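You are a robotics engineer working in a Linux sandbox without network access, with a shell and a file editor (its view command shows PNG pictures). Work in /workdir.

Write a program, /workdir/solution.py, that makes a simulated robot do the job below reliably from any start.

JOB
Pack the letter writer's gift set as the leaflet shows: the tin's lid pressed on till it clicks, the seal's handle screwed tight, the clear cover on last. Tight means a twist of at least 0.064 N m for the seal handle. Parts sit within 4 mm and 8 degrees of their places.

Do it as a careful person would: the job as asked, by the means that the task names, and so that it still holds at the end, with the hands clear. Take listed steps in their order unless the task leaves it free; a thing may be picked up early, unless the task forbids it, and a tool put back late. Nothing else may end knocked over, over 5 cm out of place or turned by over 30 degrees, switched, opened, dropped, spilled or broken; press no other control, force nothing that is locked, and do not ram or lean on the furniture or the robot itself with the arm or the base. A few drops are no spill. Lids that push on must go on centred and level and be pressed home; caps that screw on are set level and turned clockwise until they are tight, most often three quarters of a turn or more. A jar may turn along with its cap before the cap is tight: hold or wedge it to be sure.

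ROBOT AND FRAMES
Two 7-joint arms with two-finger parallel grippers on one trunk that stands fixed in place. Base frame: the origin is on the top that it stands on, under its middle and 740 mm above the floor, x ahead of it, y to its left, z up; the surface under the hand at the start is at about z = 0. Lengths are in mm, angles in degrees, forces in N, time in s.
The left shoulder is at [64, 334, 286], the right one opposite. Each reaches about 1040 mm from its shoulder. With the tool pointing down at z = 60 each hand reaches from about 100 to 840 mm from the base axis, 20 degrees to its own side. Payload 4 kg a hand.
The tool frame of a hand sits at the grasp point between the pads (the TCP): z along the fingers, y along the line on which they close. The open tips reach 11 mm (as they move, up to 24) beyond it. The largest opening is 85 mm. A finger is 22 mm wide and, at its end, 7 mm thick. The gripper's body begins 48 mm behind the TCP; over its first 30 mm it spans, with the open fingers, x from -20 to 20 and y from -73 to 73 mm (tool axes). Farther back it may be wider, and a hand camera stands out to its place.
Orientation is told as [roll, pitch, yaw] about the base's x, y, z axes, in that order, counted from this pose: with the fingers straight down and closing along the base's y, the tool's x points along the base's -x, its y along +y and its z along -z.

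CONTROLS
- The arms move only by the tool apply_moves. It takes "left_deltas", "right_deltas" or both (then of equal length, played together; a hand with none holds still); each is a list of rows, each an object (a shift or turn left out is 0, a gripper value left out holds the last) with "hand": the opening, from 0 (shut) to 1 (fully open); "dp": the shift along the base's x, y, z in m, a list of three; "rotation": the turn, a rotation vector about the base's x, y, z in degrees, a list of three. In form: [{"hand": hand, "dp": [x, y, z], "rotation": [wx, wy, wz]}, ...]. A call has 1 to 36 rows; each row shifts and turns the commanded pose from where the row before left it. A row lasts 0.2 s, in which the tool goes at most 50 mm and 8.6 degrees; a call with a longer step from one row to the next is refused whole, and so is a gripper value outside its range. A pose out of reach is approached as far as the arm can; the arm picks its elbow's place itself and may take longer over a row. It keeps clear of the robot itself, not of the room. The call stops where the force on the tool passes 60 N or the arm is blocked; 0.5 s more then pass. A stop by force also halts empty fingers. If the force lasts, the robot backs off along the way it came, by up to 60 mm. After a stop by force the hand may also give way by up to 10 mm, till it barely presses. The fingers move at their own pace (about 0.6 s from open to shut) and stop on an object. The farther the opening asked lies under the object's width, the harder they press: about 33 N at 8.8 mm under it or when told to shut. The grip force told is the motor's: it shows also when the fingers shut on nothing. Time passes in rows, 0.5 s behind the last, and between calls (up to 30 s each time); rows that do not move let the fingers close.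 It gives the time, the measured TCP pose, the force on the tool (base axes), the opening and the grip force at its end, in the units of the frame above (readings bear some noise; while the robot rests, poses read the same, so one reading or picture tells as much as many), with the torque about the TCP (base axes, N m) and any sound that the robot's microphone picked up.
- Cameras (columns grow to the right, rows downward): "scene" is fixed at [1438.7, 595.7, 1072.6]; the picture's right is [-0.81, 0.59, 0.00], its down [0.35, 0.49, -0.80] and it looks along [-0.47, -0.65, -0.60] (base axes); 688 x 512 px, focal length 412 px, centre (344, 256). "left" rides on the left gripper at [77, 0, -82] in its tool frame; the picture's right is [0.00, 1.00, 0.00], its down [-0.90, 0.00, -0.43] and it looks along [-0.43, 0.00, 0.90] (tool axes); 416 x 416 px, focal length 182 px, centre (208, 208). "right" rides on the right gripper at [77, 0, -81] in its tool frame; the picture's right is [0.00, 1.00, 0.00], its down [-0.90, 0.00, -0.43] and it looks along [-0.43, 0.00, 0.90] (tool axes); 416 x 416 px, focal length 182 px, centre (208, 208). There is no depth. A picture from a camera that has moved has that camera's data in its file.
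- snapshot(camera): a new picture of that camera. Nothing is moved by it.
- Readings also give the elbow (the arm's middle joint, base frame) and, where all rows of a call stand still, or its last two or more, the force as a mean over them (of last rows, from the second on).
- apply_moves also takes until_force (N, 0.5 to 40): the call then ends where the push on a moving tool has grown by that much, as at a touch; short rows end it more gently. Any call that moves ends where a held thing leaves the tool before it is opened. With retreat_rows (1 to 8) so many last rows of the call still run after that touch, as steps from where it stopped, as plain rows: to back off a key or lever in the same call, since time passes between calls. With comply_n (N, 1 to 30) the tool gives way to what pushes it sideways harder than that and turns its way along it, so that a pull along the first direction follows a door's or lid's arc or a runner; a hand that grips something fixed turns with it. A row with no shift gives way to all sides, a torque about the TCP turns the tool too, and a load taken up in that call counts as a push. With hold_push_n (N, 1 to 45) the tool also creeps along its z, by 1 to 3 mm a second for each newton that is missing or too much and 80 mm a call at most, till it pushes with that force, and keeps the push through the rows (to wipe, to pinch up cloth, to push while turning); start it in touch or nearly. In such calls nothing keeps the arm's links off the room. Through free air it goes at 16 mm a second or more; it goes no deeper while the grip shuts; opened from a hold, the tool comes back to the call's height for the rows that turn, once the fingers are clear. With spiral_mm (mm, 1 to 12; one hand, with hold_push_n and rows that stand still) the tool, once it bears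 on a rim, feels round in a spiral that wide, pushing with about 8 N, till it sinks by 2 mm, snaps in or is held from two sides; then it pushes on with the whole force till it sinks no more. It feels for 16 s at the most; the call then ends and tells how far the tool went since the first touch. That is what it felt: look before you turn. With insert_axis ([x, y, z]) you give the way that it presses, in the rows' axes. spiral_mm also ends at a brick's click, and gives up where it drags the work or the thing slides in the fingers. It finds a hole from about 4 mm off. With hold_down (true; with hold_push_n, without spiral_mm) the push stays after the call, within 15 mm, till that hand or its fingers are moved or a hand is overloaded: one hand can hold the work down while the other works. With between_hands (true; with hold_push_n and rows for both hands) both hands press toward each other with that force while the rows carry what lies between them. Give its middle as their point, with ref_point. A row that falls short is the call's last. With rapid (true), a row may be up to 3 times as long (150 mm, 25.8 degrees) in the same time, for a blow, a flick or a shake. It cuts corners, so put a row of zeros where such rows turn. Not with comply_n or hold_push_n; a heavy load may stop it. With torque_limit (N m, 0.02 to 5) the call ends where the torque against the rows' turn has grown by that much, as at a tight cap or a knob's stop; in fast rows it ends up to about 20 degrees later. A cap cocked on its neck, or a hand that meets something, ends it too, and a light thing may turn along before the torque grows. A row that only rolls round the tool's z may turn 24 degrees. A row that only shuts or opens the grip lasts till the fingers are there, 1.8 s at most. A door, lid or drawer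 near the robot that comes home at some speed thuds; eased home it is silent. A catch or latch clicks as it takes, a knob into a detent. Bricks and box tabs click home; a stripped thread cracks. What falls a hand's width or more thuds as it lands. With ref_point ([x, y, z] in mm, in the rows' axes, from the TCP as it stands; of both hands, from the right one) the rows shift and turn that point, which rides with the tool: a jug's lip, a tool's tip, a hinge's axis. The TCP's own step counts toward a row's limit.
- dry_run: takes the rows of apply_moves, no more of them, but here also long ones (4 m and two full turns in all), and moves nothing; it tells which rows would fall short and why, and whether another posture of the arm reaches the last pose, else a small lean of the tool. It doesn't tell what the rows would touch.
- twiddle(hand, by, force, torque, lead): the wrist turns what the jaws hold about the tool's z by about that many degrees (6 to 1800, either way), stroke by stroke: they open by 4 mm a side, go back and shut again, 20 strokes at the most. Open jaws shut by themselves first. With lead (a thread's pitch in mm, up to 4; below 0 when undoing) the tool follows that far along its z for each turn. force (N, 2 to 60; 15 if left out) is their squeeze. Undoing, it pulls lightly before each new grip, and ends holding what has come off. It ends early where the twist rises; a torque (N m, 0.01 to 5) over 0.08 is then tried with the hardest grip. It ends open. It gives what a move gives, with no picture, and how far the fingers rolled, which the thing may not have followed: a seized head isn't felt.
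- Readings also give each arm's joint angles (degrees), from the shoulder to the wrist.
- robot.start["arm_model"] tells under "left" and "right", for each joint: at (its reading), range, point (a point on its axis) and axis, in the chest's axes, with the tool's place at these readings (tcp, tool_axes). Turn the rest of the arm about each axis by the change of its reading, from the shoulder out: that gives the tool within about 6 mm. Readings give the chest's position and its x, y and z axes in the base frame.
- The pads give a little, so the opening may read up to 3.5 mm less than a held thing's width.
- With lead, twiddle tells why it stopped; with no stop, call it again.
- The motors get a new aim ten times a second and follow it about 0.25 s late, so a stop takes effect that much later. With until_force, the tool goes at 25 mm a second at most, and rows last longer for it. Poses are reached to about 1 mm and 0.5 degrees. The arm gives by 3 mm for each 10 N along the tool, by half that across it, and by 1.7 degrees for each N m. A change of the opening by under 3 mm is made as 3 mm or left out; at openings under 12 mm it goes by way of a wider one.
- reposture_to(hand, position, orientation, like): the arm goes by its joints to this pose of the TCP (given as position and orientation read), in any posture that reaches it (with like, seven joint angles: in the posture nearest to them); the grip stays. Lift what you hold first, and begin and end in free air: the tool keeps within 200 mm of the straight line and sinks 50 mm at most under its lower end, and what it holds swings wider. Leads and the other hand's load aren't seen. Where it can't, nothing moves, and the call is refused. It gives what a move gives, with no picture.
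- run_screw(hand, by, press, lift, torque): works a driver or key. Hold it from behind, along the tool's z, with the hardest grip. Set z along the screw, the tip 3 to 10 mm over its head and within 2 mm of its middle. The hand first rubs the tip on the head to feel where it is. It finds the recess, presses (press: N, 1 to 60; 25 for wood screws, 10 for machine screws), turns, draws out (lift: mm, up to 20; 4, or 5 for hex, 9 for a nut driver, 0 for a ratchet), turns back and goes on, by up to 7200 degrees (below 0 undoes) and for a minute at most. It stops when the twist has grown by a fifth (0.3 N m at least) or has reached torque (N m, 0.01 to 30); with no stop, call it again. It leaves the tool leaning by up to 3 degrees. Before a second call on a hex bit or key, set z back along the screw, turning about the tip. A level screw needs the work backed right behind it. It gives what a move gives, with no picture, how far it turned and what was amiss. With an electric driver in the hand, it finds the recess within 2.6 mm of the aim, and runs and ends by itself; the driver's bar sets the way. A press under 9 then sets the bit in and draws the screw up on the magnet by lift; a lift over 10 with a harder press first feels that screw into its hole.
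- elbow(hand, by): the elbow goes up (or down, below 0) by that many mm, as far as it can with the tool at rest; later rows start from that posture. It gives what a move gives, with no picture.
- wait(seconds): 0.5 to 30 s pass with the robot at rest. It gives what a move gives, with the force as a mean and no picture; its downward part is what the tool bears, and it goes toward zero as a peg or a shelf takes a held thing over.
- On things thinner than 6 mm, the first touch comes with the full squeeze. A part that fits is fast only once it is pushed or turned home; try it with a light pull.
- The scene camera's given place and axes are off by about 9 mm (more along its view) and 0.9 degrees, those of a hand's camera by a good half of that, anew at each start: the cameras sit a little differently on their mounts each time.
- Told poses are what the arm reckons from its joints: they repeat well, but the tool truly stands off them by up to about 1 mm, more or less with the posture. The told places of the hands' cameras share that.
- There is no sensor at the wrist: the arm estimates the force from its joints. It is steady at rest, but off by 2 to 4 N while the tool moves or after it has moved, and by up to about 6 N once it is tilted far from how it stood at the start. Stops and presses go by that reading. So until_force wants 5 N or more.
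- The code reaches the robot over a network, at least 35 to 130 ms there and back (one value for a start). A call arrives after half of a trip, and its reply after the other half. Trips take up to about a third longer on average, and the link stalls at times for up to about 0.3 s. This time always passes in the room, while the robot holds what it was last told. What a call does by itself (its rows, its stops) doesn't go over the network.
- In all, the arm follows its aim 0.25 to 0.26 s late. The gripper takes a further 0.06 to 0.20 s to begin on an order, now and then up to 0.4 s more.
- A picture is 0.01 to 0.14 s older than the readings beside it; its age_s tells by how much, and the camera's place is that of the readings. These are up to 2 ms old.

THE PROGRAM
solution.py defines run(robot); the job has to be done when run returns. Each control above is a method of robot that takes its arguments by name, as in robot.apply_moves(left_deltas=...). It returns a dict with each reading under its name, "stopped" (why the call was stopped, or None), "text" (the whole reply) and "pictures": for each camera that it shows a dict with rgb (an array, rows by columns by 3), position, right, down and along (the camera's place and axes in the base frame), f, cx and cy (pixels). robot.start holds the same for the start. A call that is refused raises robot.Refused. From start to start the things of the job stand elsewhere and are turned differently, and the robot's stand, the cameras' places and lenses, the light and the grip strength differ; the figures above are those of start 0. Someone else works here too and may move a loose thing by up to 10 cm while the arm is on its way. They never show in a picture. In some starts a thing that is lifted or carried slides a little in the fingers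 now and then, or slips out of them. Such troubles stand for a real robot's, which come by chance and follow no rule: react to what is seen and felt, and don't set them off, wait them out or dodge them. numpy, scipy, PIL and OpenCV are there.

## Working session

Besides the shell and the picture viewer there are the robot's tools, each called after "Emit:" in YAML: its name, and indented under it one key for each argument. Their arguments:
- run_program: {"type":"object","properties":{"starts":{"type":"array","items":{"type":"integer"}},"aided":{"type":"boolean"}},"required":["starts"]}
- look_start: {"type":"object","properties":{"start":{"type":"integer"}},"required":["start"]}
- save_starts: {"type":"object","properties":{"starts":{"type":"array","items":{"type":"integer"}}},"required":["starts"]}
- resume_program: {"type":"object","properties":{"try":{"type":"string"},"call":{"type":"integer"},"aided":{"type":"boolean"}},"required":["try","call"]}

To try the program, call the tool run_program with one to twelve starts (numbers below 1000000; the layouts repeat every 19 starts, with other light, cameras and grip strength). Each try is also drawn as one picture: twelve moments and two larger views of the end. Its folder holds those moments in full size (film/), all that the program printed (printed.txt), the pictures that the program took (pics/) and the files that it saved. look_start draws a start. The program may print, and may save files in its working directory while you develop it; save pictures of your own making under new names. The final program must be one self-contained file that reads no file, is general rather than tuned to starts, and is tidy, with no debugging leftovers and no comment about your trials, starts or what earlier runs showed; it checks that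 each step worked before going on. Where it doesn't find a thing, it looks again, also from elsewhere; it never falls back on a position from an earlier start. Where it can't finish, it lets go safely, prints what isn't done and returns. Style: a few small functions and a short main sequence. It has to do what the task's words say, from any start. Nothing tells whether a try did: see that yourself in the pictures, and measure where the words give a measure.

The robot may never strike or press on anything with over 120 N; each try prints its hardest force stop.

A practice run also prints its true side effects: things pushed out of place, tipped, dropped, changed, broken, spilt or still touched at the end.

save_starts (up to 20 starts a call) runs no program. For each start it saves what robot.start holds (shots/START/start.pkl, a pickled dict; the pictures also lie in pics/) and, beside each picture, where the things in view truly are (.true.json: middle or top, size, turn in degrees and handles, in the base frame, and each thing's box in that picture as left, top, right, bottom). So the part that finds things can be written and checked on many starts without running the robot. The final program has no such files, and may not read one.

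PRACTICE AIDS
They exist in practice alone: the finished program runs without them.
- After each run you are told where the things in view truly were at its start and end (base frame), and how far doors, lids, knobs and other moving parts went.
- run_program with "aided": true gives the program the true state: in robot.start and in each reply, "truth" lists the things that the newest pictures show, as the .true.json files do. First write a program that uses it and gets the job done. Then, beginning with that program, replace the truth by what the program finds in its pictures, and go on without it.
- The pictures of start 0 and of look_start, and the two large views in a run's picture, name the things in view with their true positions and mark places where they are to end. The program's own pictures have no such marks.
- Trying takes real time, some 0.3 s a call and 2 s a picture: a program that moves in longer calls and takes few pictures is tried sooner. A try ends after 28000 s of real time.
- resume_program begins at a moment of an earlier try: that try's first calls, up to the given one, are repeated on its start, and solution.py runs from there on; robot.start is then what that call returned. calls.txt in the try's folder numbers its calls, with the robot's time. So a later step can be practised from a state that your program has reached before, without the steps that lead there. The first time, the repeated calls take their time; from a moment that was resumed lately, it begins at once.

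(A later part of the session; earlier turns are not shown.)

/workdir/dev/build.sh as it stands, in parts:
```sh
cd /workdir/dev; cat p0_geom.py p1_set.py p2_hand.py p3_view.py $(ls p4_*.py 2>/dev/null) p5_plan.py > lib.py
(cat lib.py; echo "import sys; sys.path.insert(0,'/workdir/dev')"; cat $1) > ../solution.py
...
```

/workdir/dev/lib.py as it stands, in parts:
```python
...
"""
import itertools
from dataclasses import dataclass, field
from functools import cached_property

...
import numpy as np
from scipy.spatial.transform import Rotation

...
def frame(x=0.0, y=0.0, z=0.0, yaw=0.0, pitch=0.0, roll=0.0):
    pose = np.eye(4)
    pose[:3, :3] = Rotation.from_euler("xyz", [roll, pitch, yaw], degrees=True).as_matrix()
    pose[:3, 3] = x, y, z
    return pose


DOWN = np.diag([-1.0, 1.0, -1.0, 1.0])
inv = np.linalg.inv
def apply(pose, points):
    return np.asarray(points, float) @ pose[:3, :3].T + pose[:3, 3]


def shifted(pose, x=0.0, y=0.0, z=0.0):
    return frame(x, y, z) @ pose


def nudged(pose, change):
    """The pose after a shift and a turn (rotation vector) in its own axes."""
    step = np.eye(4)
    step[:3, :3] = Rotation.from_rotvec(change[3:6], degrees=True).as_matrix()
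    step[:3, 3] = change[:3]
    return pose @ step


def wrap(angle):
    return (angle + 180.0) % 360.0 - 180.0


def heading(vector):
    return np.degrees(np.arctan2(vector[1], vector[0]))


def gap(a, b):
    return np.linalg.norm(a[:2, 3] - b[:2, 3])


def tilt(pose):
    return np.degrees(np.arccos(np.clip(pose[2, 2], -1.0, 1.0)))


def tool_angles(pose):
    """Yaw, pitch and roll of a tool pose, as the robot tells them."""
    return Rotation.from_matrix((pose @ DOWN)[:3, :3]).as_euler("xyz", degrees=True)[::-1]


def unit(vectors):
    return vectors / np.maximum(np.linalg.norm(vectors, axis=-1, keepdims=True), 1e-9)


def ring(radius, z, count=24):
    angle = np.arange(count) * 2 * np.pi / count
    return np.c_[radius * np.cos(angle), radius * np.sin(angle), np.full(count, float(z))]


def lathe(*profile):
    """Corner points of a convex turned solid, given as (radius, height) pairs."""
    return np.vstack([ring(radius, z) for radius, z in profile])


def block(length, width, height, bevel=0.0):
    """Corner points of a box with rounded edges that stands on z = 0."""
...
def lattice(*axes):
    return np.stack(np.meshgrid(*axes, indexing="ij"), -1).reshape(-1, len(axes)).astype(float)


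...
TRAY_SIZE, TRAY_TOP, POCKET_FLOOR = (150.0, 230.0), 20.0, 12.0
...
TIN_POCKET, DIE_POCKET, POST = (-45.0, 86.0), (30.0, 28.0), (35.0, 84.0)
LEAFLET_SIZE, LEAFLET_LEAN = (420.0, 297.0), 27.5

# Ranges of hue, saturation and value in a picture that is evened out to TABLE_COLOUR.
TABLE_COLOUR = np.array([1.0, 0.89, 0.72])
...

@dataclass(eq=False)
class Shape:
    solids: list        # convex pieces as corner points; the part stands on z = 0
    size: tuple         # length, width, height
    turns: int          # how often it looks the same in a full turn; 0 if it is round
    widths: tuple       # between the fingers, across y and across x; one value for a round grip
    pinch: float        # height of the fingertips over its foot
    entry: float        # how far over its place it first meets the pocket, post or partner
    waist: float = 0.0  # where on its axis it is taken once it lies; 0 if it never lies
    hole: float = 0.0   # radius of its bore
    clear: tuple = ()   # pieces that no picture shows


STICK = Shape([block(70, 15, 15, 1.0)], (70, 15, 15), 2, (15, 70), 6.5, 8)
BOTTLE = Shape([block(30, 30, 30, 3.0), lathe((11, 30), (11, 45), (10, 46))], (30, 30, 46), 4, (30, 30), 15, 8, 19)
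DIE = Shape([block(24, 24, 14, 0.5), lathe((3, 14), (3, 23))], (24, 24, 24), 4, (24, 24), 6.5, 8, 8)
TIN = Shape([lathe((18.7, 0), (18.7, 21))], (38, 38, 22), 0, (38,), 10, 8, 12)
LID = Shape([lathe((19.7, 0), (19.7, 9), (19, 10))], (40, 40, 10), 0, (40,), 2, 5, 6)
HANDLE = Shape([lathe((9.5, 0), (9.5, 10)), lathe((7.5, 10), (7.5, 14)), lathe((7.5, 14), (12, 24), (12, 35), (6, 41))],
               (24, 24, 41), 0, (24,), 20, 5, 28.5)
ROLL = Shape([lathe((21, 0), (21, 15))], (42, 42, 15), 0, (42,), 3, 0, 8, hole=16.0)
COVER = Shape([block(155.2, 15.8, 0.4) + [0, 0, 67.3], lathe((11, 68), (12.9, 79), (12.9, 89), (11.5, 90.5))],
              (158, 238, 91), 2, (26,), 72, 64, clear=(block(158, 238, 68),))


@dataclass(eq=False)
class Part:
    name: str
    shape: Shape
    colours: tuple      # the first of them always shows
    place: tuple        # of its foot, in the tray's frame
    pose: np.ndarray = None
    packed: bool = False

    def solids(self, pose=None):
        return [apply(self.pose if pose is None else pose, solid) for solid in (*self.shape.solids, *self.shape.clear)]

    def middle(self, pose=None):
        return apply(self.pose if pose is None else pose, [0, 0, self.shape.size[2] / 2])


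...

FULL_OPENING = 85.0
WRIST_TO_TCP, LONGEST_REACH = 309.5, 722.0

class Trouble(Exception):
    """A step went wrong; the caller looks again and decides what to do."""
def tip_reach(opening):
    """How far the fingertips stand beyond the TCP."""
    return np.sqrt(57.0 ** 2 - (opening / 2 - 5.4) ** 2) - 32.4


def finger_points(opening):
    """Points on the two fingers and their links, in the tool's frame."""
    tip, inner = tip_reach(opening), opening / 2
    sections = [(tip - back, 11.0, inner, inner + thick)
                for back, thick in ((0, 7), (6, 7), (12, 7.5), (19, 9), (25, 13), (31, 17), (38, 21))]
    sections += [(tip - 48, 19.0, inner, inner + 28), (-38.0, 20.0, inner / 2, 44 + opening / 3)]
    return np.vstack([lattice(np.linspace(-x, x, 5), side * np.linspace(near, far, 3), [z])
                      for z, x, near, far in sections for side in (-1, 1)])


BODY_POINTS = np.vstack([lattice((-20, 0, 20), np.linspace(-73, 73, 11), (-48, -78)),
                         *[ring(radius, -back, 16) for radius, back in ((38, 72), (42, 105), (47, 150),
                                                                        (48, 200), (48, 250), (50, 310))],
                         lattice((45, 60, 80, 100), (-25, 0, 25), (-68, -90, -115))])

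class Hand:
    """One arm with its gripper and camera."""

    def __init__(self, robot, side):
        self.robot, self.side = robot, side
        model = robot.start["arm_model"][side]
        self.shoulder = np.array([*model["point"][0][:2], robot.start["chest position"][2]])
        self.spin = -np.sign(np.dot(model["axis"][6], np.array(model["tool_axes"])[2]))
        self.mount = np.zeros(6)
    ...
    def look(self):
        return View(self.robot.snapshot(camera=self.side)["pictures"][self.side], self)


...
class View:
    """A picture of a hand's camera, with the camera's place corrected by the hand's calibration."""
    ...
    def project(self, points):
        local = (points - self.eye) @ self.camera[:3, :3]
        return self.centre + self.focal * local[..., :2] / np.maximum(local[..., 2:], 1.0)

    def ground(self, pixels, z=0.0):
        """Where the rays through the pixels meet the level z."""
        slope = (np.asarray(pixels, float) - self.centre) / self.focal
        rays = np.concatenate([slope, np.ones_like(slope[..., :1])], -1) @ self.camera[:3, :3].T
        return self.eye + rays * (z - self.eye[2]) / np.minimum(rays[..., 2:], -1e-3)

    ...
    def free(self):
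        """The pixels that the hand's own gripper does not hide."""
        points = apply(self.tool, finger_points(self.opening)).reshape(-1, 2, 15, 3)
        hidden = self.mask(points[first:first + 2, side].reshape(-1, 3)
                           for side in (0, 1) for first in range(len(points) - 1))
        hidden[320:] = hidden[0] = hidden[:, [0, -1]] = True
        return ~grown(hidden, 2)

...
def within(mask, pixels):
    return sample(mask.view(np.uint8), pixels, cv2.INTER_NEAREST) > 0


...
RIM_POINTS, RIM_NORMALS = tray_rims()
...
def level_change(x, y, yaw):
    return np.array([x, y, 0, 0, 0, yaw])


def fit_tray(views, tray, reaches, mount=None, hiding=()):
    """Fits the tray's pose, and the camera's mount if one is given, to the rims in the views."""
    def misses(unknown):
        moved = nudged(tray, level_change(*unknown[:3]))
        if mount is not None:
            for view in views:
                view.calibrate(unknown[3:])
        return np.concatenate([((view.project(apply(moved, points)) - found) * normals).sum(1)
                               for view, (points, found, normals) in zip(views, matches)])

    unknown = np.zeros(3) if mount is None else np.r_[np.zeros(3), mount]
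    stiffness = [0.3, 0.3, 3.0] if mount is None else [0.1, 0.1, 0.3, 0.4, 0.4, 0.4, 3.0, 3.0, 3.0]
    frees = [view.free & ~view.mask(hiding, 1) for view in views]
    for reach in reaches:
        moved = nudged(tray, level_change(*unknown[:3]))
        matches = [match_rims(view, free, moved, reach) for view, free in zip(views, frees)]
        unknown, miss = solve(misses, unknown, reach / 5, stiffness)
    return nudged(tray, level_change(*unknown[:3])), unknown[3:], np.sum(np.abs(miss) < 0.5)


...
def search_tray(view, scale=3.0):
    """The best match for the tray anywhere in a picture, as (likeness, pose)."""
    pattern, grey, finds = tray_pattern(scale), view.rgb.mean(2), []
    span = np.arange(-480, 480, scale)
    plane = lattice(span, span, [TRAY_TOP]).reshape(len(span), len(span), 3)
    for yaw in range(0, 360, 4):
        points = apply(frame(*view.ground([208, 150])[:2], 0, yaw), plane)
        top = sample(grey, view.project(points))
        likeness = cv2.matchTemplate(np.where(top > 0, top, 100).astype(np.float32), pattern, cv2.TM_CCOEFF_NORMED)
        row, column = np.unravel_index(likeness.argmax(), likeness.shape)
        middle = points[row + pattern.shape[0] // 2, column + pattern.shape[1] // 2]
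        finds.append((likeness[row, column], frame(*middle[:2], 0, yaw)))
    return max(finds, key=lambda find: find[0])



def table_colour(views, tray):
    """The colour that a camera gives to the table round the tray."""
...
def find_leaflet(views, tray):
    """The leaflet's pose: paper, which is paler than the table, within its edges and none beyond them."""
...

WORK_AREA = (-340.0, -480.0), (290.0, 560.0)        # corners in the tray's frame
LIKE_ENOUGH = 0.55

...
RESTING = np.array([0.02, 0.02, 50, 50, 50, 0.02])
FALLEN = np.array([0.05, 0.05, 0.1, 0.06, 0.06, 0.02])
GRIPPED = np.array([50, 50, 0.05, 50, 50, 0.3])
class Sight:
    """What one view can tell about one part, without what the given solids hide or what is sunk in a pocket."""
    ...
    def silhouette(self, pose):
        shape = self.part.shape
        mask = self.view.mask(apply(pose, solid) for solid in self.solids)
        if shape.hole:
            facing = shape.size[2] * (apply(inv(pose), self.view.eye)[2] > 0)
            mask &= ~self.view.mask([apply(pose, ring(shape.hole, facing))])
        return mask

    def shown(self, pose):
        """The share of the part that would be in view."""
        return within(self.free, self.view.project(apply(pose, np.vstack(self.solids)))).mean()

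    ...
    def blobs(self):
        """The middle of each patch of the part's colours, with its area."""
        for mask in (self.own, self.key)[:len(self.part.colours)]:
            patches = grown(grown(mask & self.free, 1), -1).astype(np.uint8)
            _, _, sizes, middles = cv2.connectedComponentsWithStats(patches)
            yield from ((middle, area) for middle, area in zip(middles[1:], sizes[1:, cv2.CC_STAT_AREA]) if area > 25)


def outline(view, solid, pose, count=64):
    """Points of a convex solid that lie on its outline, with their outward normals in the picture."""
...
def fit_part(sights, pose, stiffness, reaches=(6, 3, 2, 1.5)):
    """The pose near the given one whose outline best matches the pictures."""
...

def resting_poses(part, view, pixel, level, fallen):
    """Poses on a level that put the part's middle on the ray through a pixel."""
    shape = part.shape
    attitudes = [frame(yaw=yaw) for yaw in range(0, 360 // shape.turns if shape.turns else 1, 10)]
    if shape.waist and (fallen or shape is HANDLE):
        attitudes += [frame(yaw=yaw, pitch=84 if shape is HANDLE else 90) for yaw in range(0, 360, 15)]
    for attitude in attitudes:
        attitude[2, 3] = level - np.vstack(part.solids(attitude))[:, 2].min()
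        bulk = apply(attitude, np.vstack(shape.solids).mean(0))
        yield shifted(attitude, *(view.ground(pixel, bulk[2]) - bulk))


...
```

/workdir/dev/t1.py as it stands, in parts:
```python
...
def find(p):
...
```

```bash
cd /workdir/dev; python3 - <<'E'
s=open('p0_geom.py').read()
s=s.replace('''    return Rotation.from_matrix((pose @ DOWN)[:3, :3]).as_euler("xyz", degrees=True)[::-1]
''','''    x, y, z = (pose @ DOWN)[:3, :3].T
    return np.array([heading(x), -np.degrees(np.arcsin(np.clip(x[2], -1.0, 1.0))), heading([z[2], y[2]])])


def between(start, goal, share):
    """The pose that lies a share of the way from start to goal."""
    change = inv(start) @ goal
    return nudged(start, share * np.r_[change[:3, 3], Rotation.from_matrix(change[:3, :3]).as_rotvec(degrees=True)])
''')
open('p0_geom.py','w').write(s)

s=open('p1_set.py').read()
a=s.index('@dataclass(eq=False)\nclass Shape'); b=s.index('@dataclass(eq=False)\nclass Part')
s=s[:a]+'''@dataclass(eq=False)
class Shape:
    solids: list        # convex pieces as corner points; the part stands on z = 0
    size: tuple         # length, width, height
    turns: int          # how often it looks the same in a full turn; 0 if it is round
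    widths: tuple       # between the fingers, across y and across x; one value for a round grip
    pinch: float        # height of the fingertips over its foot
    waist: float = 0.0  # where on its axis it is taken when it lies; 0 if that makes no difference
    slack: float = 5.2  # stopped farther over its place than this, it has caught on a rim
    hole: float = 0.0   # radius of its bore
    clear: tuple = ()   # pieces that no picture shows


STICK = Shape([block(70, 15, 15, 1.0)], (70, 15, 15), 2, (15, 70), 6.5)
BOTTLE = Shape([block(30, 30, 30, 3.0), lathe((11, 30), (11, 45), (10, 46))], (30, 30, 46), 4, (30, 30), 15, waist=19)
DIE = Shape([block(24, 24, 14, 0.5), lathe((3, 14), (3, 23))], (24, 24, 24), 4, (24, 24), 6.5, waist=8)
TIN = Shape([lathe((18.7, 0), (18.7, 21))], (38, 38, 22), 0, (38,), 10, waist=12)
LID = Shape([lathe((19.7, 0), (19.7, 9), (19, 10))], (40, 40, 10), 0, (40,), 2, slack=2.9)
HANDLE = Shape([lathe((9.5, 0), (9.5, 10)), lathe((7.5, 10), (7.5, 14)), lathe((7.5, 14), (12, 24), (12, 35), (6, 41))],
               (24, 24, 41), 0, (24,), 20, waist=28.5, slack=2.9)
ROLL = Shape([lathe((21, 0), (21, 15))], (42, 42, 15), 0, (42,), 3, waist=8, hole=16.0)
COVER = Shape([block(155.2, 15.8, 0.4) + [0, 0, 67.3], lathe((11, 68), (12.9, 79), (12.9, 89), (11.5, 90.5))],
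              (158, 238, 91), 2, (26,), 72, clear=(block(158, 238, 68),))


'''+s[b:]
s=s.replace('''    packed: bool = False

    def solids''','''    last_seen: np.ndarray = None
    packed: bool = False

    def lose(self):
        self.last_seen, self.pose = self.last_seen if self.pose is None else self.middle(), None

    def solids''')
a=s.index('@dataclass\nclass Bench')
s=s[:a]+'''@dataclass
class Bench:
    """What is known about the table and the things on it."""
    hands: list
    parts: list = field(default_factory=gift_set)
    tray: np.ndarray = None
    leaflet: np.ndarray = None      # on its lower edge, z up along the sheet

    def known(self):
        return [part for part in self.parts if part.pose is not None]

    def missing(self):
        return [part for part in self.parts if part.pose is None]

    def beneath(self, part):
        """The parts that this one is put on."""
        return [other for other in self.parts[:self.parts.index(part)] if other.place[:2] == part.place[:2]]

    def place(self, part):
        return self.tray @ frame(*part.place)

    def beside_tray(self, point):
        """How far a point lies outside the tray's outline."""
        return np.max(np.abs(apply(inv(self.tray), point)[:2]) - np.divide(TRAY_SIZE, 2))

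    def move_tray(self, pose):
        for part in self.parts:
            if part.packed:
                part.pose = pose @ inv(self.tray) @ part.pose
        self.tray = pose

    def tray_solid(self):
        return apply(self.tray, block(TRAY_SIZE[0] + 8, TRAY_SIZE[1] + 8, TRAY_TOP))

    def post_solid(self):
        return apply(self.tray @ frame(*POST), lathe((14, TRAY_TOP), (14, 62)))

    def fixtures(self):
        """Convex solids round the camera mast, the arms' feet, the leaflet and what lies beyond the work."""
        solids = [lathe((52, 0), (52, 45)), lathe((20, 0), (20, 800)), block(186, 54, 47) + [-17, 0, 45]]
        solids += [lathe((50, 0), (50, 340)) + [*hand.shoulder[:2], 0] for hand in self.hands]
        if self.leaflet is not None:
            width, height = LEAFLET_SIZE
            backward = -np.sin(np.radians(LEAFLET_LEAN)) * unit(self.leaflet[:3, 0] * [1, 1, 0])
            for up in np.arange(0, height, 5.0):
                front = apply(self.leaflet, lattice([2], (-width / 2 - 2, width / 2 + 2), [up]))
                solids.append(np.vstack([front, front + (height + 10 - up) * backward]) + [0, 0, 5])
        return solids
'''
s=s.replace("the arms' feet, the leaflet and what lies beyond the work.","the arms' feet and the leaflet.")
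s=s.replace("LEAFLET_SIZE, LEAFLET_LEAN = (420.0, 297.0), 27.5\n","LEAFLET_SIZE, LEAFLET_LEAN = (420.0, 297.0), 27.5\nWORK_AREA = (-340.0, -480.0), (290.0, 560.0)        # corners in the tray's frame\n")
open('p1_set.py','w').write(s)

s=open('p2_hand.py').read()
a=s.index('class Hand:')
s=s[:a].replace("WRIST_TO_TCP, LONGEST_REACH = 309.5, 722.0","UPPER_ARM, FOREARM, WRIST_TO_TCP = 420.8, 314.3, 309.5\nBRISK, CAREFUL, CREEPING = 46.0, 22.0, 3.5      # mm in a row")+'''@dataclass
class Load:
    part: Part
    width: float
    hold: np.ndarray        # the part's pose in the tool's frame
    pictured: np.ndarray    # the same, as the camera last saw it


def stepped(poses, step):
    """The way through the poses, with one pose for each row."""
    way = poses[:1]
    for start, goal in zip(poses, poses[1:]):
        turn = np.degrees(Rotation.from_matrix((inv(start) @ goal)[:3, :3]).magnitude())
        count = int(np.ceil(max(np.linalg.norm((goal - start)[:3, 3]) / (step + 2), turn / 8.2, 1)))
        way += [between(start, goal, (i + 1) / count) for i in range(count)]
    return way


class Hand:
    """One arm with its gripper and camera."""

    def __init__(self, robot, side):
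        self.robot, self.side = robot, side
        model = robot.start["arm_model"][side]
        self.shoulder = np.array([*model["point"][0][:2], robot.start["chest position"][2]])
        self.spin = -np.sign(np.dot(model["axis"][6], np.array(model["tool_axes"])[2]))
        self.home = self.from_polar(400.0, 20.0 * np.sign(self.shoulder[1]), 340.0, 0.0)
        self.mount, self.table_colour = np.zeros(6), None
        self.jaws, self.load, self.clicked = FULL_OPENING, None, False
        self.read(robot.start)
        self.aim = self.pose

    def wrist(self, pose):
        return apply(pose, [0, 0, -WRIST_TO_TCP]) - self.shoulder

    def polar(self, pose):
        """The wrist's distance and bearing from the shoulder, the height, the last joint's turn, pitch and roll."""
        wrist, (yaw, pitch, roll) = self.wrist(pose), tool_angles(pose)
        near = self.last_joint if pose is self.aim else 0.0
        turn = near + wrap(yaw - heading(wrist) - 180.0 - near)
        return np.array([np.hypot(*wrist[:2]), heading(wrist), pose[2, 3], turn, pitch, roll])

    def from_polar(self, radius, bearing, z, turn, pitch=0.0, roll=0.0):
        axes = frame(yaw=bearing + 180.0 + turn, pitch=pitch, roll=roll) @ DOWN
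        wrist = apply(frame(*self.shoulder, bearing), [radius, 0, 0])
        return shifted(axes, *(wrist + WRIST_TO_TCP * axes[:3, 2])[:2], z)

    def swing(self, start, goal, bulge, step):
        """Poses that take the wrist round the shoulder, farther out by bulge halfway."""
        first, last = self.polar(start), self.polar(goal)

        def poses(count):
            return [self.from_polar(*(first + share * (last - first) + np.sin(np.pi * share) * bulge * np.eye(6)[0]))
                    for share in np.linspace(0, 1, count + 1)]
        return poses(int(np.ceil(8 * max(np.max([gap(a, b) for a, b in itertools.pairwise(poses(8))]) / step,
                                         np.linalg.norm((last - first)[3:] + [(last - first)[1], 0, 0]) / 64, 0.1))))

    def reaches(self, pose):
        """Whether the arm gets to a pose, and keeps off the camera mast."""
        wrist = self.wrist(pose)
        along = np.clip(-self.shoulder[:2] @ wrist[:2] / (wrist[:2] @ wrist[:2]), 0, 1)
        return (245 < np.linalg.norm(wrist) < 725 and np.hypot(*wrist[:2]) > 150
                and np.hypot(*(self.shoulder + along * wrist)[:2]) > 95)

    def strain(self, pose):
        """How awkward a tool pose is for the arm; infinite where it can't be had."""
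        wrist, turn = self.wrist(pose), abs(self.polar(pose)[3])
        if turn > 155 or not self.reaches(pose):
            return np.inf
        reach, inward = np.linalg.norm(wrist), max(-unit(wrist[:2]) @ pose[:2, 2], 0)
        return (turn / 100) ** 4 + (max(reach - 600, 0) / 70) ** 2 + (max(340 - reach, 0) / 60) ** 2 + 12 * inward ** 4

    def hull(self, pose, opening):
        """Points on the fingers, the gripper's body and the forearm."""
        wrist = self.wrist(pose)
        reach = np.linalg.norm(wrist)
        bend = np.arccos(np.clip((FOREARM ** 2 + reach ** 2 - UPPER_ARM ** 2) / (2 * FOREARM * reach), -1, 1))
        rise = bend - np.arcsin(wrist[2] / reach)
        to_elbow = np.r_[-np.cos(rise) * unit(wrist[:2]), np.sin(rise)]
        forearm = [self.shoulder + wrist + length * to_elbow + ring(55, -40, 8) for length in (60, 130, 200)]
        return np.vstack([apply(pose, finger_points(round(opening))), apply(pose, BODY_POINTS) - [0, 0, 5], *forearm])

    def read(self, reply):
        roll, pitch, yaw = reply[f"{self.side}_orientation"]
        self.pose = frame(*reply[f"{self.side}_position"], yaw, pitch, roll) @ DOWN
        self.opening = reply[f"{self.side}_opening"]
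        self.last_joint = self.spin * reply[f"{self.side}_joint angles"][6]

    def call(self, control, **arguments):
        """Uses a control that moves the arm, and follows the hand and its load; returns the reply."""
        try:
            reply = getattr(self.robot, control)(**arguments)
        except self.robot.Refused as refusal:
            raise Trouble(f"the {self.side} hand refused: {refusal}") from refusal
        self.read(reply)
        self.clicked |= any(sound in reply["text"] for sound in ("snap", "click"))
        if reply["stopped"] or np.linalg.norm((self.pose - self.aim)[:3, 3]) > 4:
            self.aim = self.pose
        if self.load:
            self.load.part.pose = self.pose @ self.load.hold
            if self.opening < self.load.width - 6 or "left the tool" in reply["text"]:
                self.load.part.lose()
                self.load = None
                raise Trouble("it slipped out of the fingers")
        return reply

    def rows(self, way):
        """Rows along the way, in whole tenths so that no rounding error adds up."""
        rows, position, axes = [], way[0][:3, 3], Rotation.from_matrix(way[0][:3, :3])
        for pose in way[1:]:
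            shift = np.round(pose[:3, 3] - position, 1)
            turn = np.round((Rotation.from_matrix(pose[:3, :3]) * axes.inv()).as_rotvec(degrees=True), 1)
            position, axes = position + shift, Rotation.from_rotvec(turn, degrees=True) * axes
            rows.append({"hand": self.jaws / FULL_OPENING, "dp": (shift / 1000).tolist(), "rotation": turn.tolist()})
        return {f"{self.side}_deltas": rows}

    def play(self, poses, step=BRISK, **options):
        """Moves through the poses; returns why it stopped, or None."""
        way = stepped([self.aim, *poses], step)
        for first in range(0, len(way) - 1, 36):
            piece = way[first:first + 37]
            self.aim = piece[-1]
            stopped = self.call("apply_moves", **self.rows(piece), **options)["stopped"]
            if stopped:
                return stopped
        return None

    def move(self, *poses):
        """Moves through free air, and makes sure of getting there."""
        for way in (poses, poses[-1:]):
            stopped = self.play(way, CAREFUL if self.load else BRISK)
            miss = np.linalg.norm((self.pose - poses[-1])[:3, 3])
            if stopped or miss > 15:
                break
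            self.aim = between(self.aim, self.pose, 0.4)
            if miss < 3:
                return
        raise Trouble(f"the {self.side} hand did not get there ({stopped or 'it fell short'})")

    def feel(self, pose):
        """Creeps to a pose, or until it touches; returns how far over it the tool stays."""
        self.play([pose], CREEPING, until_force=7.0)
        self.aim = shifted(self.pose, z=self.aim[2, 3] - self.pose[2, 3])
        return self.pose[2, 3] - pose[2, 3]

    def grip(self, opening):
        self.jaws = float(np.clip(opening, 0.0, FULL_OPENING))
        self.play([self.aim])

    def can_follow(self, poses):
        way = [self.aim, *poses[::-len(poses) // 35][::-1]]
        try:
            return "every row is in reach" in self.robot.dry_run(**self.rows(way))["text"]
        except self.robot.Refused:
            return False

    def look(self):
        return View(self.robot.snapshot(camera=self.side)["pictures"][self.side], self)

'''
s=s.replace("def finger_points(opening):","@cache\ndef finger_points(opening):")
open('p2_hand.py','w').write(s)
s=open('p0_geom.py').read().replace("from functools import cached_property","from functools import cache, cached_property"); open('p0_geom.py','w').write(s)

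s=open('p3_view.py').read()
s=s.replace("finger_points(self.opening)","finger_points(round(self.opening))")
s=s.replace('''    """Fits the tray's pose, and the camera's mount if one is given, to the rims in the views."""''','''    """Fits the tray's pose, and the camera's mount if one is given; also tells what share of the rims fits."""''')
s=s.replace('''    return nudged(tray, level_change(*unknown[:3])), unknown[3:], np.sum(np.abs(miss) < 0.5)
''','''    shown = sum(within(free, view.project(apply(moved, RIM_POINTS))).sum() for view, free in zip(views, frees))
    return nudged(tray, level_change(*unknown[:3])), unknown[3:], np.sum(np.abs(miss) < 0.6) / max(shown, 80)
''')
s=s.replace('''    """The best match for the tray anywhere in a picture, as (likeness, pose)."""''','''    """The pose of the best match for the tray anywhere in a picture."""''')
s=s.replace("return max(finds, key=lambda find: find[0])\n\n\n\n","return max(finds, key=lambda find: find[0])[1]\n\n\n")
open('p3_view.py','w').write(s)

s=open('p4_parts.py').read()
s=s.replace("WORK_AREA = (-340.0, -480.0), (290.0, 560.0)        # corners in the tray's frame\n","")
a=s.index('def resting_poses')
s=s[:a]+'''def resting_poses(part, view, pixel, level):
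    """Poses, upright and lying, that put the part on a level where a pixel shows it."""
    shape = part.shape
    attitudes = [frame(yaw=yaw) for yaw in range(0, 360 // shape.turns if shape.turns else 1, 10)]
    if shape.waist:
        attitudes += [frame(yaw=yaw, pitch=84 if shape is HANDLE else 90) for yaw in range(0, 360, 15)]
    for attitude in attitudes:
        attitude[2, 3] = level - np.vstack(part.solids(attitude))[:, 2].min()
        bulk = apply(attitude, np.vstack(shape.solids).mean(0))
        yield shifted(attitude, *(view.ground(pixel, bulk[2]) - bulk))


def is_upright(pose):
    return tilt(pose) < 30


def judge(sights, pose, stiffness):
    """Fits a pose to the sights that show it; gives (likeness, pose), favouring the upright."""
    sights = [sight for sight in sights if sight.shown(pose) > 0.6]
    if not sights:
        return 0.0, pose
    pose = fit_part(sights, pose, stiffness)
    unusual = not is_upright(pose) and sights[0].part.shape is not HANDLE
    return np.mean([sight.likeness(pose) for sight in sights]) - 0.08 * unusual, pose


def candidates(bench, sights, on_tray):
    """Poses that explain patches of the part's colours, as (likeness, pose)."""
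    part, stiffness = sights[0].part, FALLEN if on_tray and len(sights) > 1 else RESTING
    finds = [] if part.pose is None else [judge(sights, part.pose, stiffness)]
    for sight in sights:
        for pixel, area in sight.blobs():
            spot = sight.view.ground(pixel, 20.0)
            local = apply(inv(bench.tray), spot)[:2]
            if np.any(local != np.clip(local, *WORK_AREA)) or (on_tray and bench.beside_tray(spot) > 25):
                continue
            poses = [pose for level in ((POCKET_FLOOR, TRAY_TOP, 28) if on_tray else (0,))
                     for pose in resting_poses(part, sight.view, pixel, level)]
            if not 0.12 < area / max(sight.silhouette(poses[0]).sum(), 1) < 4:
                continue
            if len(sights) > 1 and any(gap(poses[0], pose) < 8 and likeness > 0.8 for likeness, pose in finds):
                continue
            for upright in (True, False):
                ranked = sorted((pose for pose in poses if is_upright(pose) == upright), key=sight.likeness)
                finds += [judge(sights, pose, stiffness) for pose in ranked[-2:] if sight.likeness(pose) > 0.2]
    return finds


def hiding(bench, part, on_tray=False):
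    """The solids whose pixels say nothing about a part."""
    others = [other for other in bench.known() if other is not part and not (on_tray and other in bench.beneath(part))]
    return [*bench.fixtures(), bench.post_solid(), *[bench.tray_solid()] * (not on_tray),
            *[solid for other in others for solid in other.solids()]]


def find_parts(bench, parts, views, on_tray=False):
    """Gives each of the parts the best pose that no better match takes; the cover first, as it hides others."""
    for group in ([part for part in parts if part.shape is COVER], [part for part in parts if part.shape is not COVER]):
        finds = [(likeness, part, pose) for part in group for likeness, pose in
                 candidates(bench, [Sight(view, part, hiding(bench, part, on_tray)) for view in views], on_tray)]
        for part in group:
            part.lose()
        for likeness, part, pose in sorted(finds, key=lambda find: -find[0]):
            taken = any(other.pose is not None and np.linalg.norm(other.middle() - part.middle(pose)) < 20
                        for other in group)
            if likeness > LIKE_ENOUGH and part.pose is None and not taken:
                part.pose = pose

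'''
open('p4_parts.py','w').write(s)
E
cat > p5_plan.py <<'E'

# ---------------------------------------------------------------- free room and ways through it

MARGIN_COSTS = {14.0: 0.0, 8.0: 0.4, 4.0: 1.6, 1.5: 5.0}
HEADROOM, TALLEST = 12.0, 280.0


class Terrain:
    """The height of all that stands on the table, as one map for each margin kept round things."""
    CORNER, CELLS = np.array([-400, -1000]), (1600, 2000)

    def __init__(self, bench, leave_out=()):
        solids = bench.fixtures() + [solid + [0, 0, 1.5] for part in bench.known() if part not in leave_out
                                     for solid in part.solids()]
        self.unknown = max([part.shape.size[2] + 2.0 for part in bench.missing()], default=0.0)
        if bench.leaflet is None:
            self.unknown = TALLEST
        else:
            beyond = apply(bench.tray, block(900, 300, TALLEST) + [0, WORK_AREA[1][1] + 195, 0])
            solids += [bench.tray_solid(), bench.post_solid(), beyond]
        self.maps = {margin: np.zeros(self.CELLS, np.float32) for margin in MARGIN_COSTS}
        for solid in sorted(solids, key=lambda solid: solid[:, 2].max()):
            hull = cv2.convexHull(np.round((solid[:, :2] - self.CORNER)[:, ::-1] * 8).astype(np.int32))
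            for margin, heights in self.maps.items():
                cv2.fillConvexPoly(heights, hull, solid[:, 2].max(), shift=3)
                cv2.polylines(heights, [hull], True, solid[:, 2].max(), round(2 * margin), shift=3)

    def lack(self, points, margin=14.0, floor=0.0):
        """How far the points have to rise to be on top of everything."""
        rows, columns = np.clip(np.round(points[:, :2] - self.CORNER), 0, np.subtract(self.CELLS, 1)).astype(int).T
        return np.max(np.maximum(self.maps[margin][rows, columns], floor) - points[:, 2])

    def cramp(self, hand, pose, opening):
        """How tight it is for the hand at a pose; infinite where it would touch."""
        points = hand.hull(pose, opening)
        return next((cost for margin, cost in MARGIN_COSTS.items() if self.lack(points, margin) < 0), np.inf)

    def safe_height(self, hand, pose, load):
        """How high the tool has to travel here; an empty hand keeps above where any small part might be."""
        points = hand.hull(pose, load.width if load else hand.jaws)
        if load:
            length, width, height = load.part.shape.size
            sides = [np.linspace(-size / 2, size / 2, int(size / 20) + 2) for size in (length, width)]
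            points = np.vstack([points, apply(pose @ load.hold, lattice(*sides, (0, 0.7 * height)))])
        return pose[2, 3] + HEADROOM + self.lack(points, floor=max(self.unknown, 0.0 if load else 50.0))

    def hover(self, hand, pose, load=None):
        return shifted(pose, z=max(self.safe_height(hand, pose, load) - pose[2, 3], 0.0))

    def routes(self, hand, start, goal, load=None):
        """Ways straight up, across and straight down to the goal, the shortest and lowest first."""
        found = []
        for bulge in (0, 70, -70, 150, -150, 250):
            poses = hand.swing(start, goal, bulge, CAREFUL if load else BRISK)
            heights = maximum_filter1d([self.safe_height(hand, pose, load) for pose in poses], 3)
            heights = np.minimum(np.maximum.accumulate(heights), np.maximum.accumulate(heights[::-1])[::-1])
            poses = [shifted(pose, z=max(height - pose[2, 3], 0.0)) for pose, height in zip(poses, heights)]
            if all(map(hand.reaches, poses[1:])):
                way = [*poses[:1] * 2 * bool(poses[0][2, 3] > start[2, 3] + 1), *poses[1:],
                       *[poses[-1], goal] * bool(poses[-1][2, 3] > goal[2, 3] + 0.01)]
                length = sum(np.linalg.norm((b - a)[:3, 3]) for a, b in itertools.pairwise([start, *way]))
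                found.append((length + 4 * bool(load) * heights.mean(), way))
        return [way for _, way in sorted(found, key=lambda option: option[0])]


def make_way(bench, hand=None):
    """Sends all hands but the given one back to their own sides."""
    for other in bench.hands:
        if other is not hand and np.linalg.norm((other.pose - other.home)[:3, 3]) > 10:
            follow(other, Terrain(bench).routes(other, other.aim, other.home))


def follow(hand, routes):
    way = next(filter(hand.can_follow, routes), None)
    if way is None:
        raise Trouble(f"the {hand.side} hand has no way there")
    hand.move(*way)


def travel(bench, hand, goal):
    make_way(bench, hand)
    follow(hand, Terrain(bench).routes(hand, hand.aim, goal))


def carry(bench, hand, target):
    """Brings the held part over a pose, clear of all that is there."""
    terrain = Terrain(bench, [hand.load.part])
    goal = terrain.hover(hand, target @ inv(hand.load.hold), hand.load)
    follow(hand, terrain.routes(hand, hand.aim, goal, hand.load))


def look_at(bench, spot, height, hands=None, yaw=None):
    """A picture of a spot from above, with the tool at about the given height and yaw."""
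    terrain, options = Terrain(bench), []
    for hand, rise, turn, slant in itertools.product(hands or bench.hands, (0, 40, 90), range(-180, 180, 20), (0, 60)):
        pose = frame(*spot[:2], height + rise, (yaw or 0.0) + turn) @ frame(CAMERA_AHEAD - slant) @ DOWN
        cost = hand.strain(pose) + rise / 40 + slant / 30 + gap(hand.pose, pose) / 500
        if np.isfinite(cost) and terrain.safe_height(hand, pose, None) < pose[2, 3] + 6:
            options.append((cost + (yaw is not None) * abs(turn) / 40, hand, pose))
    for _, hand, pose in sorted(options, key=lambda option: option[0])[:10]:
        make_way(bench, hand)
        way = next(filter(hand.can_follow, terrain.routes(hand, hand.aim, pose)[:2]), None)
        if way:
            hand.move(*way)
            return hand.look()
    raise Trouble("no hand can look there")


# ---------------------------------------------------------------- choosing a grip

@dataclass
class Plan:
    hand: Hand
    grasp: np.ndarray       # the tool's pose
    width: float
    target: np.ndarray      # the part's pose at the end
    direct: bool            # whether that is its place in the tray


def grasps(part):
    """Tool poses that take the part between the pads, as (cost, pose, width)."""
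    shape, pose = part.shape, part.pose
    if is_upright(pose):
        yaws = range(0, 360, 90 if len(shape.widths) > 1 else 30)
        sides = [(heading(pose[:, 0]) + yaw, shape.widths[yaw // 90 % len(shape.widths)]) for yaw in yaws]
        middle, leans = apply(pose, [0, 0, shape.pinch + 5]), (0, -15, 15, -30, 30)
        tips = middle[2] - 5
    else:
        sides = [(heading(pose[:, 2]) + yaw, shape.widths[0]) for yaw in (0, 180)]
        middle, leans = apply(pose, [0, 0, shape.waist]), (-50, -42, -34, -26, 40, 50, 60)
        tips = middle[2] - min(shape.widths[0] / 2 - 1.5, 11)
    for (yaw, width), lean, shallower in itertools.product(sides, leans, (0, 3.5)):
        depth = (middle[2] - tips - shallower - 11 * np.sin(np.radians(abs(lean)))) / np.cos(np.radians(lean))
        cost = 2 * shallower + width / min(shape.widths) + is_upright(pose) * abs(lean) / 5
        yield cost, frame(*middle, yaw, lean) @ DOWN @ frame(z=depth - tip_reach(width)), width


def over_tray(pose, width):
    """The tool pose, raised if need be so that the fingertips stay off the tray's top."""
    return shifted(pose, z=max(TRAY_TOP + 1.3 - apply(pose, finger_points(width))[:, 2].min(), 0.0))


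def ranked_plans(bench, part, hands, targets, direct):
    """All ways to take the part to one of the targets, the best first."""
    around, there = Terrain(bench, [part]), Terrain(bench, [part, *bench.beneath(part) * direct])
    steepest = 5 if direct and part.shape is HANDLE else 35 if direct else 66
    found = []
    for hand, (cost, grasp, width) in itertools.product(hands, grasps(part)):
        cost += hand.strain(grasp) + around.cramp(hand, grasp, width + 10) + gap(hand.pose, grasp) / 1000
        for target in targets if np.isfinite(cost) else ():
            end = target @ inv(part.pose) @ grasp
            end = over_tray(end, width) if direct else end
            yaw, lean, roll = tool_angles(end)
            if abs(roll) < 25 and abs(lean) < steepest and np.isfinite(hand.strain(end)):
                extra = hand.strain(end) + there.cramp(hand, end, width + 6) + gap(grasp, end) / 500 + abs(roll) / 3
                extra += max(abs(lean), abs(tool_angles(grasp)[1])) / 10 + abs(wrap(yaw - tool_angles(grasp)[0])) / 300
                found.append((cost + extra, Plan(hand, grasp, width, target, direct)))
    return [plan for cost, plan in sorted(found, key=lambda option: option[0]) if np.isfinite(cost)]


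def is_feasible(bench, part, plan):
    """Whether the arm can go through the whole of a plan."""
    hand, hold, terrain = plan.hand, inv(plan.grasp) @ part.pose, Terrain(bench, [part])
    make_way(bench, hand)
    there = terrain.routes(hand, hand.aim, plan.grasp)
    onward = terrain.routes(hand, plan.grasp, plan.target @ inv(hold), Load(part, plan.width, hold, hold))
    return bool(there and onward) and hand.can_follow(there[0] + onward[0])


def free_spots(bench, part):
    """Roomy spots on the table between the part and the tray."""
    terrain, radius = Terrain(bench, [part]), max(part.shape.size[:2]) / 2 + 22
    disc = np.vstack([ring(share * radius, 1.0) for share in (0.2, 0.6, 1.0)])
    spots = [spot for spot in apply(bench.tray, lattice(np.arange(-60, 181, 30), np.arange(-270, 391, 30), [0]))
             if terrain.lack(spot + disc) < 0]
    spots.sort(key=lambda spot: np.linalg.norm(spot - part.middle()) + np.linalg.norm(spot - bench.tray[:3, 3]))
    return spots[:18:3]


def plan_move(bench, part, hands=None):
    """Straight into its place if that can be done, else first upright onto a free spot."""
    hands, turns = hands or bench.hands, part.shape.turns or 12
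    if is_upright(part.pose):
        targets = [bench.place(part) @ frame(yaw=360 * i / turns) for i in range(turns)]
        for plan in ranked_plans(bench, part, hands, targets, True)[:8]:
            if is_feasible(bench, part, plan):
                return plan
    targets = [frame(*spot, yaw) for spot in free_spots(bench, part) for yaw in range(0, 360, 45)]
    for plan in ranked_plans(bench, part, hands, targets, False)[:40:4]:
        if is_feasible(bench, part, plan):
            return plan
    raise Trouble("no hand can take it where it lies")

E
cat > p6_job.py <<'E'

# ---------------------------------------------------------------- looking round

RIMS_FITTING = 0.3

# Spots in the tray's frame, with the tool's height: to calibrate from, to see it all, and to search closely.
CALIBRATION = (40, -80, 170), (60, 90, 200), (0, 0, 110), (30, -70, 170)
OVERVIEW = (100, -300, 220), (130, -30, 220), (110, 220, 220), (80, 400, 220), (-110, 330, 220)
COMBING = [(x, y, 160) for x in (200, 30, -170) for y in range(-400, 500, 210)[::1 if x != 30 else -1]]


def looks(bench, spots, hands=None, yaws=itertools.repeat(None)):
    """Pictures of those of the spots (x, y and the tool's height) that a hand can look at."""
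    for spot, yaw in zip(spots, yaws):
        with suppress(Trouble):
            yield look_at(bench, spot, spot[2], hands, yaw)


def refit_tray(bench, view, reaches=(4, 2.5, 1.5)):
    """Follows the tray if it has shifted a little; tells whether the picture shows it there."""
    solids = [apply(part.pose, solid) for part in bench.known() for solid in part.shape.solids]
    tray, _, share = fit_tray([view], bench.tray, reaches, hiding=[*solids, bench.post_solid()])
    if share > RIMS_FITTING:
        bench.move_tray(tray)
    return share > RIMS_FITTING


def find_tray(bench, views):
    """Finds the tray wherever it is, in the given pictures or else from higher up; returns the picture."""
    before = bench.tray
    for view in itertools.chain(views, looks(bench, [(x, y, 330) for x in (430, 600) for y in (-100, 150, -330)])):
        bench.move_tray(search_tray(view))
        if refit_tray(bench, view, (6, 4, 2.5, 1.5)):
            return view
        bench.move_tray(before)
    raise Trouble("the tray is nowhere to be seen")


def calibrate(bench, hand):
    """Finds how the hand's camera sits, from views of the tray with the wrist turned different ways."""
    outward = heading(bench.tray[:3, 3] - hand.shoulder) + 180.0
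    yaws = outward + np.sign(hand.last_joint) * np.array([100, 35, -30, -95])
    spots = apply(bench.tray, np.multiply(CALIBRATION, [1, -np.sign(hand.shoulder[1]), 1]))
    for spread in (0, 50):
        views = list(looks(bench, spots + [0, 0, spread], [hand], yaws))
        if len(views) > 1:
            if not refit_tray(bench, views[-1], (10, 6, 4, 2.5, 1.5)):
                find_tray(bench, views[-1:])
            tray, mount, share = fit_tray(views, bench.tray, (8, 5, 3, 2, 1.5), hand.mount)
            if share > 1.5 * RIMS_FITTING:
                bench.tray, hand.mount, hand.table_colour = tray, mount, table_colour(views, tray)
                return views
    raise Trouble(f"the {hand.side} camera could not be calibrated")


def get_bearings(bench, pictures):
    """Finds the tray and the leaflet, calibrates both cameras and looks for all parts."""
    view = find_tray(bench, [View(pictures[hand.side], hand) for hand in reversed(bench.hands)])
    view.hand.table_colour = table_colour([view], bench.tray)
    bench.leaflet = find_leaflet([view], bench.tray)
    views = [view for hand in bench.hands for view in calibrate(bench, hand)]
    bench.leaflet = find_leaflet(views, bench.tray)
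    search(bench, bench.parts)


def search(bench, parts):
    """Looks for parts round where they last were, then over the whole table, then more closely."""
    last = [part.last_seen for part in parts if part.last_seen is not None]
    nearby = [[*spot[:2] + side * bench.tray[:2, 1], 140] for spot in last for side in (-45, 45)]
    views = []
    for spots in (nearby, apply(bench.tray, OVERVIEW), apply(bench.tray, COMBING)):
        views += looks(bench, spots)
        if views:
            find_parts(bench, bench.missing(), views)
            if any(bench.beside_tray(spot) < 50 and spot[2] > TRAY_TOP for spot in last):
                refit_tray(bench, views[0])
                find_parts(bench, [part for part in parts if part.pose is None], views, on_tray=True)
        if all(part.pose is not None for part in parts):
            return


def is_on_tray(bench, part):
    return bench.beside_tray(part.middle()) < 25 and np.vstack(part.solids())[:, 2].min() > 5


def look_closely(bench, part, plan):
    """Measures the part and its neighbours from straight above."""
    expected = part.middle()
    view = look_at(bench, expected, 150 if part.shape is COVER else 75 + expected[2], [plan.hand], tool_angles(plan.grasp)[0])
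    if is_on_tray(bench, part):
        part.pose = fit_part([Sight(view, part, hiding(bench, part, True))], part.pose, RESTING)
        return
    near = [other for other in bench.known() if not other.packed and np.linalg.norm(other.middle() - expected) < 110
            and Sight(view, other, hiding(bench, other)).shown(other.pose) > 0.7]
    find_parts(bench, near + bench.missing(), [view])
    if part.pose is None or np.linalg.norm(part.middle() - expected) > 20:
        raise Trouble("it is not where it was")


# ---------------------------------------------------------------- handling a part

ATTEMPTS = 7
NUDGES = [(0, 0), (0.9, 0), (-0.9, 0), (0, 0.9), (0, -0.9), (1.8, 0), (-1.8, 0), (0, 1.8), (0, -1.8)]


def sighted(bench, hand, part):
    """The part's pose in a new picture from where the hand is."""
    sight = Sight(hand.look(), part, hiding(bench, part, is_on_tray(bench, part)))
    pose = fit_part([sight], part.pose, RESTING)
    if sight.shown(pose) < 0.4:
        return part.pose
    if sight.likeness(pose) < 0.4:
        part.lose()
        raise Trouble("it is no longer there")
    return pose


def pick(bench, part, plan):
    """Takes the part, making sure that it is still there and that the fingers have it."""
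    hand, measured = plan.hand, part.pose
    hand.jaws = plan.width + 10
    tips = apply(plan.grasp, finger_points(plan.width))[:, 2].min()
    travel(bench, hand, shifted(plan.grasp, z=np.vstack(part.solids())[:, 2].max() + 8 - tips))
    part.pose = sighted(bench, hand, part)
    if np.linalg.norm(part.middle() - part.middle(measured)) > 3.5:
        raise Trouble("it has moved")
    if hand.feel(plan.grasp) > 3:
        raise Trouble("something is in the fingers' way")
    hand.grip(plan.width - 9)
    if not -5 < hand.opening - plan.width < 3:
        raise Trouble("the fingers missed it")
    pictured = inv(hand.pose) @ sighted(bench, hand, part)
    hold = inv(plan.grasp) @ measured
    hold[::2, 3] = (inv(hand.pose) @ measured)[::2, 3]
    if part.shape is COVER or abs(pictured[0, 3] - hold[0, 3]) > 2.5:
        hold = pictured if part.shape is COVER else shifted(hold, pictured[0, 3] - hold[0, 3])
    hand.load = Load(part, plan.width, hold, pictured)


def follow_slide(hand, view):
    """Takes account of how far the held part has slid in the fingers, and the cover turned."""
    load = hand.load
    before = hand.pose @ load.pictured
    now = fit_part([Sight(view, load.part)], before, GRIPPED)
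    twist = wrap(heading(now[:, 0]) - heading(before[:, 0])) * (load.part.shape is COVER)
    slide = np.clip(before[2, 3] - now[2, 3], 0.0, 10.0)
    return shifted(hand.pose @ load.hold, z=-slide) @ frame(yaw=twist)


def insert(bench, hand, target):
    """Lowers the held part into its place; where it meets a rim, lifts it, looks again and tries a little aside."""
    load, target = hand.load, inv(bench.tray) @ target
    carry(bench, hand, bench.tray @ target)
    above = hand.aim
    for nudge in NUDGES:
        view = hand.look()
        if not refit_tray(bench, view):
            raise Trouble("the tray is not where it was")
        hold = inv(hand.pose) @ follow_slide(hand, view)
        end = bench.tray @ target @ inv(hold) @ frame(*nudge)
        if hand.feel(shifted(end, z=above[2, 3] - 5 - end[2, 3])) < 2:
            hand.feel(over_tray(shifted(end, z=-3), load.width))
        if hand.pose[2, 3] - end[2, 3] < load.part.shape.slack:
            load.hold = hold
            return
        hand.move(shifted(hand.aim, z=above[2, 3] - hand.aim[2, 3]))
    raise Trouble("it does not go in")


def set_down(bench, hand, target):
    """Stands the held part at a pose and lets go."""
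    carry(bench, hand, target)
    hand.feel(shifted(target, z=-3) @ inv(hand.load.hold))
    part = hand.load.part
    let_go(bench, hand)
    part.pose = target


def let_go(bench, hand):
    """Opens the fingers a little and lifts them clear."""
    hand.load = None
    if hand.jaws < hand.opening + 3:
        hand.grip(hand.opening + 6)
    hand.move(Terrain(bench).hover(hand, shifted(hand.aim, z=15)))


def screw_tight(hand):
    """Turns the held handle until the twist rises, twice running, well past what counts as tight."""
    hand.load, tight = None, []
    while len(tight) < 5 and tight[-2:] != [True, True]:
        reply = hand.call("twiddle", hand=hand.side, by=1440, force=20, torque=0.1, lead=1.0)
        hand.aim, hand.jaws = hand.pose, hand.opening
        tight.append("rose to the torque" in reply["text"])
    if tight[-2:] != [True, True]:
        raise Trouble("it does not get tight")


def press_home(bench, hand, lid):
    """Presses on the lid's middle with the shut fingertips, harder and harder, until it clicks."""
    hand.grip(0)
    top = frame(*bench.place(lid)[:2, 3], lid.place[2] + lid.shape.size[2] + tip_reach(0), tool_angles(hand.aim)[0]) @ DOWN
    hand.move(shifted(top, z=10))
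    hand.feel(shifted(top, z=-6))
    for force in (15, 25, 35, 45):
        if not hand.clicked:
            hand.play([hand.aim] * 10, hold_push_n=force)
    hand.play([shifted(hand.aim, z=40)])
    hand.aim = hand.pose
    if not hand.clicked:
        raise Trouble("it does not click")


def sits_in_place(bench, hand, part):
    """Whether a picture from where the hand is shows the part in its place."""
    view = hand.look()
    before = bench.tray
    refit_tray(bench, view)
    part.pose = bench.tray @ inv(before) @ part.pose
    sight = Sight(view, part, [bench.post_solid()] * (part.shape is ROLL), max(TRAY_TOP - part.place[2], 0.0))
    return sight.likeness(part.pose, spill=0.0) > LIKE_ENOUGH


def put_in(bench, part, plan):
    """Seats the held part, fastens it if it is the handle or the lid, and checks it."""
    hand, origin, seat = plan.hand, part.pose, inv(bench.tray) @ plan.target
    hand.clicked = False
    try:
        insert(bench, hand, plan.target)
    except Trouble:
        if hand.load:
            set_down(bench, hand, origin)
            find_tray(bench, looks(bench, apply(bench.tray, [(0, 0, 220)])))
        raise
    part.pose = bench.tray @ seat
    if part.shape is HANDLE:
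        screw_tight(hand)
        part.pose = shifted(part.pose, z=-3)
    let_go(bench, hand)
    if part.shape is LID:
        press_home(bench, hand, part)
    part.packed = sits_in_place(bench, hand, part)
    if not part.packed:
        part.lose()
        raise Trouble("it does not sit in its place")


def free_hands(bench):
    """Sets down whatever a hand still holds, and lifts the fingers from among the things."""
    for hand in bench.hands:
        if hand.load:
            with suppress(Trouble):
                hand.feel(shifted(hand.aim, z=-hand.load.part.pose[2, 3] - 3))
        if hand.load or Terrain(bench).safe_height(hand, hand.aim, None) > hand.aim[2, 3] + 10:
            let_go(bench, hand)


def pack(bench, part):
    """Finds the part and brings it to its place, by way of a free spot if it must be stood up or passed on."""
    for _ in range(ATTEMPTS):
        if part.packed or not all(other.packed for other in bench.beneath(part)):
            return
        try:
            free_hands(bench)
            if part.pose is None:
                search(bench, [part])
            if part.pose is None:
                return print(f"{part.name}: not found")
            plan = plan_move(bench, part)
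            look_closely(bench, part, plan)
            plan = plan_move(bench, part, [plan.hand])
            pick(bench, part, plan)
            if plan.direct:
                put_in(bench, part, plan)
            else:
                set_down(bench, plan.hand, plan.target)
        except Trouble as trouble:
            print(f"{part.name}: {trouble}")


def run(robot):
    bench = Bench([Hand(robot, side) for side in ("left", "right")])
    *contents, cover = bench.parts
    try:
        get_bearings(bench, robot.start["pictures"])
        for part in contents * 2:
            pack(bench, part)
        if all(part.packed for part in contents):
            pack(bench, cover)
        free_hands(bench)
        make_way(bench)
    except Trouble as trouble:
        print(trouble)
    undone = [part.name for part in bench.parts if not part.packed]
    print("Not packed: " + ", ".join(undone) if undone else "The gift set is packed.")
E
python3 - <<'E'
s=open('/workdir/dev/p0_geom.py').read()
s=s.replace("import itertools\n","import itertools\nfrom contextlib import suppress\n").replace("from scipy.spatial","from scipy.ndimage import maximum_filter1d\nfrom scipy.spatial")
open('/workdir/dev/p0_geom.py','w').write(s)
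s=open('/workdir/dev/p2_hand.py').read()
s=s.replace("FULL_OPENING = 85.0","FULL_OPENING, CAMERA_AHEAD = 85.0, 77.0")
open('/workdir/dev/p2_hand.py','w').write(s)
E
sed -i 's/p5_plan.py >/p5_plan.py p6_job.py >/' build.sh; sh build.sh /dev/null; python3 -V; python3 -c "import lib"; wc -l lib.py
```

```text
Python 3.13.15
1302 lib.py
```

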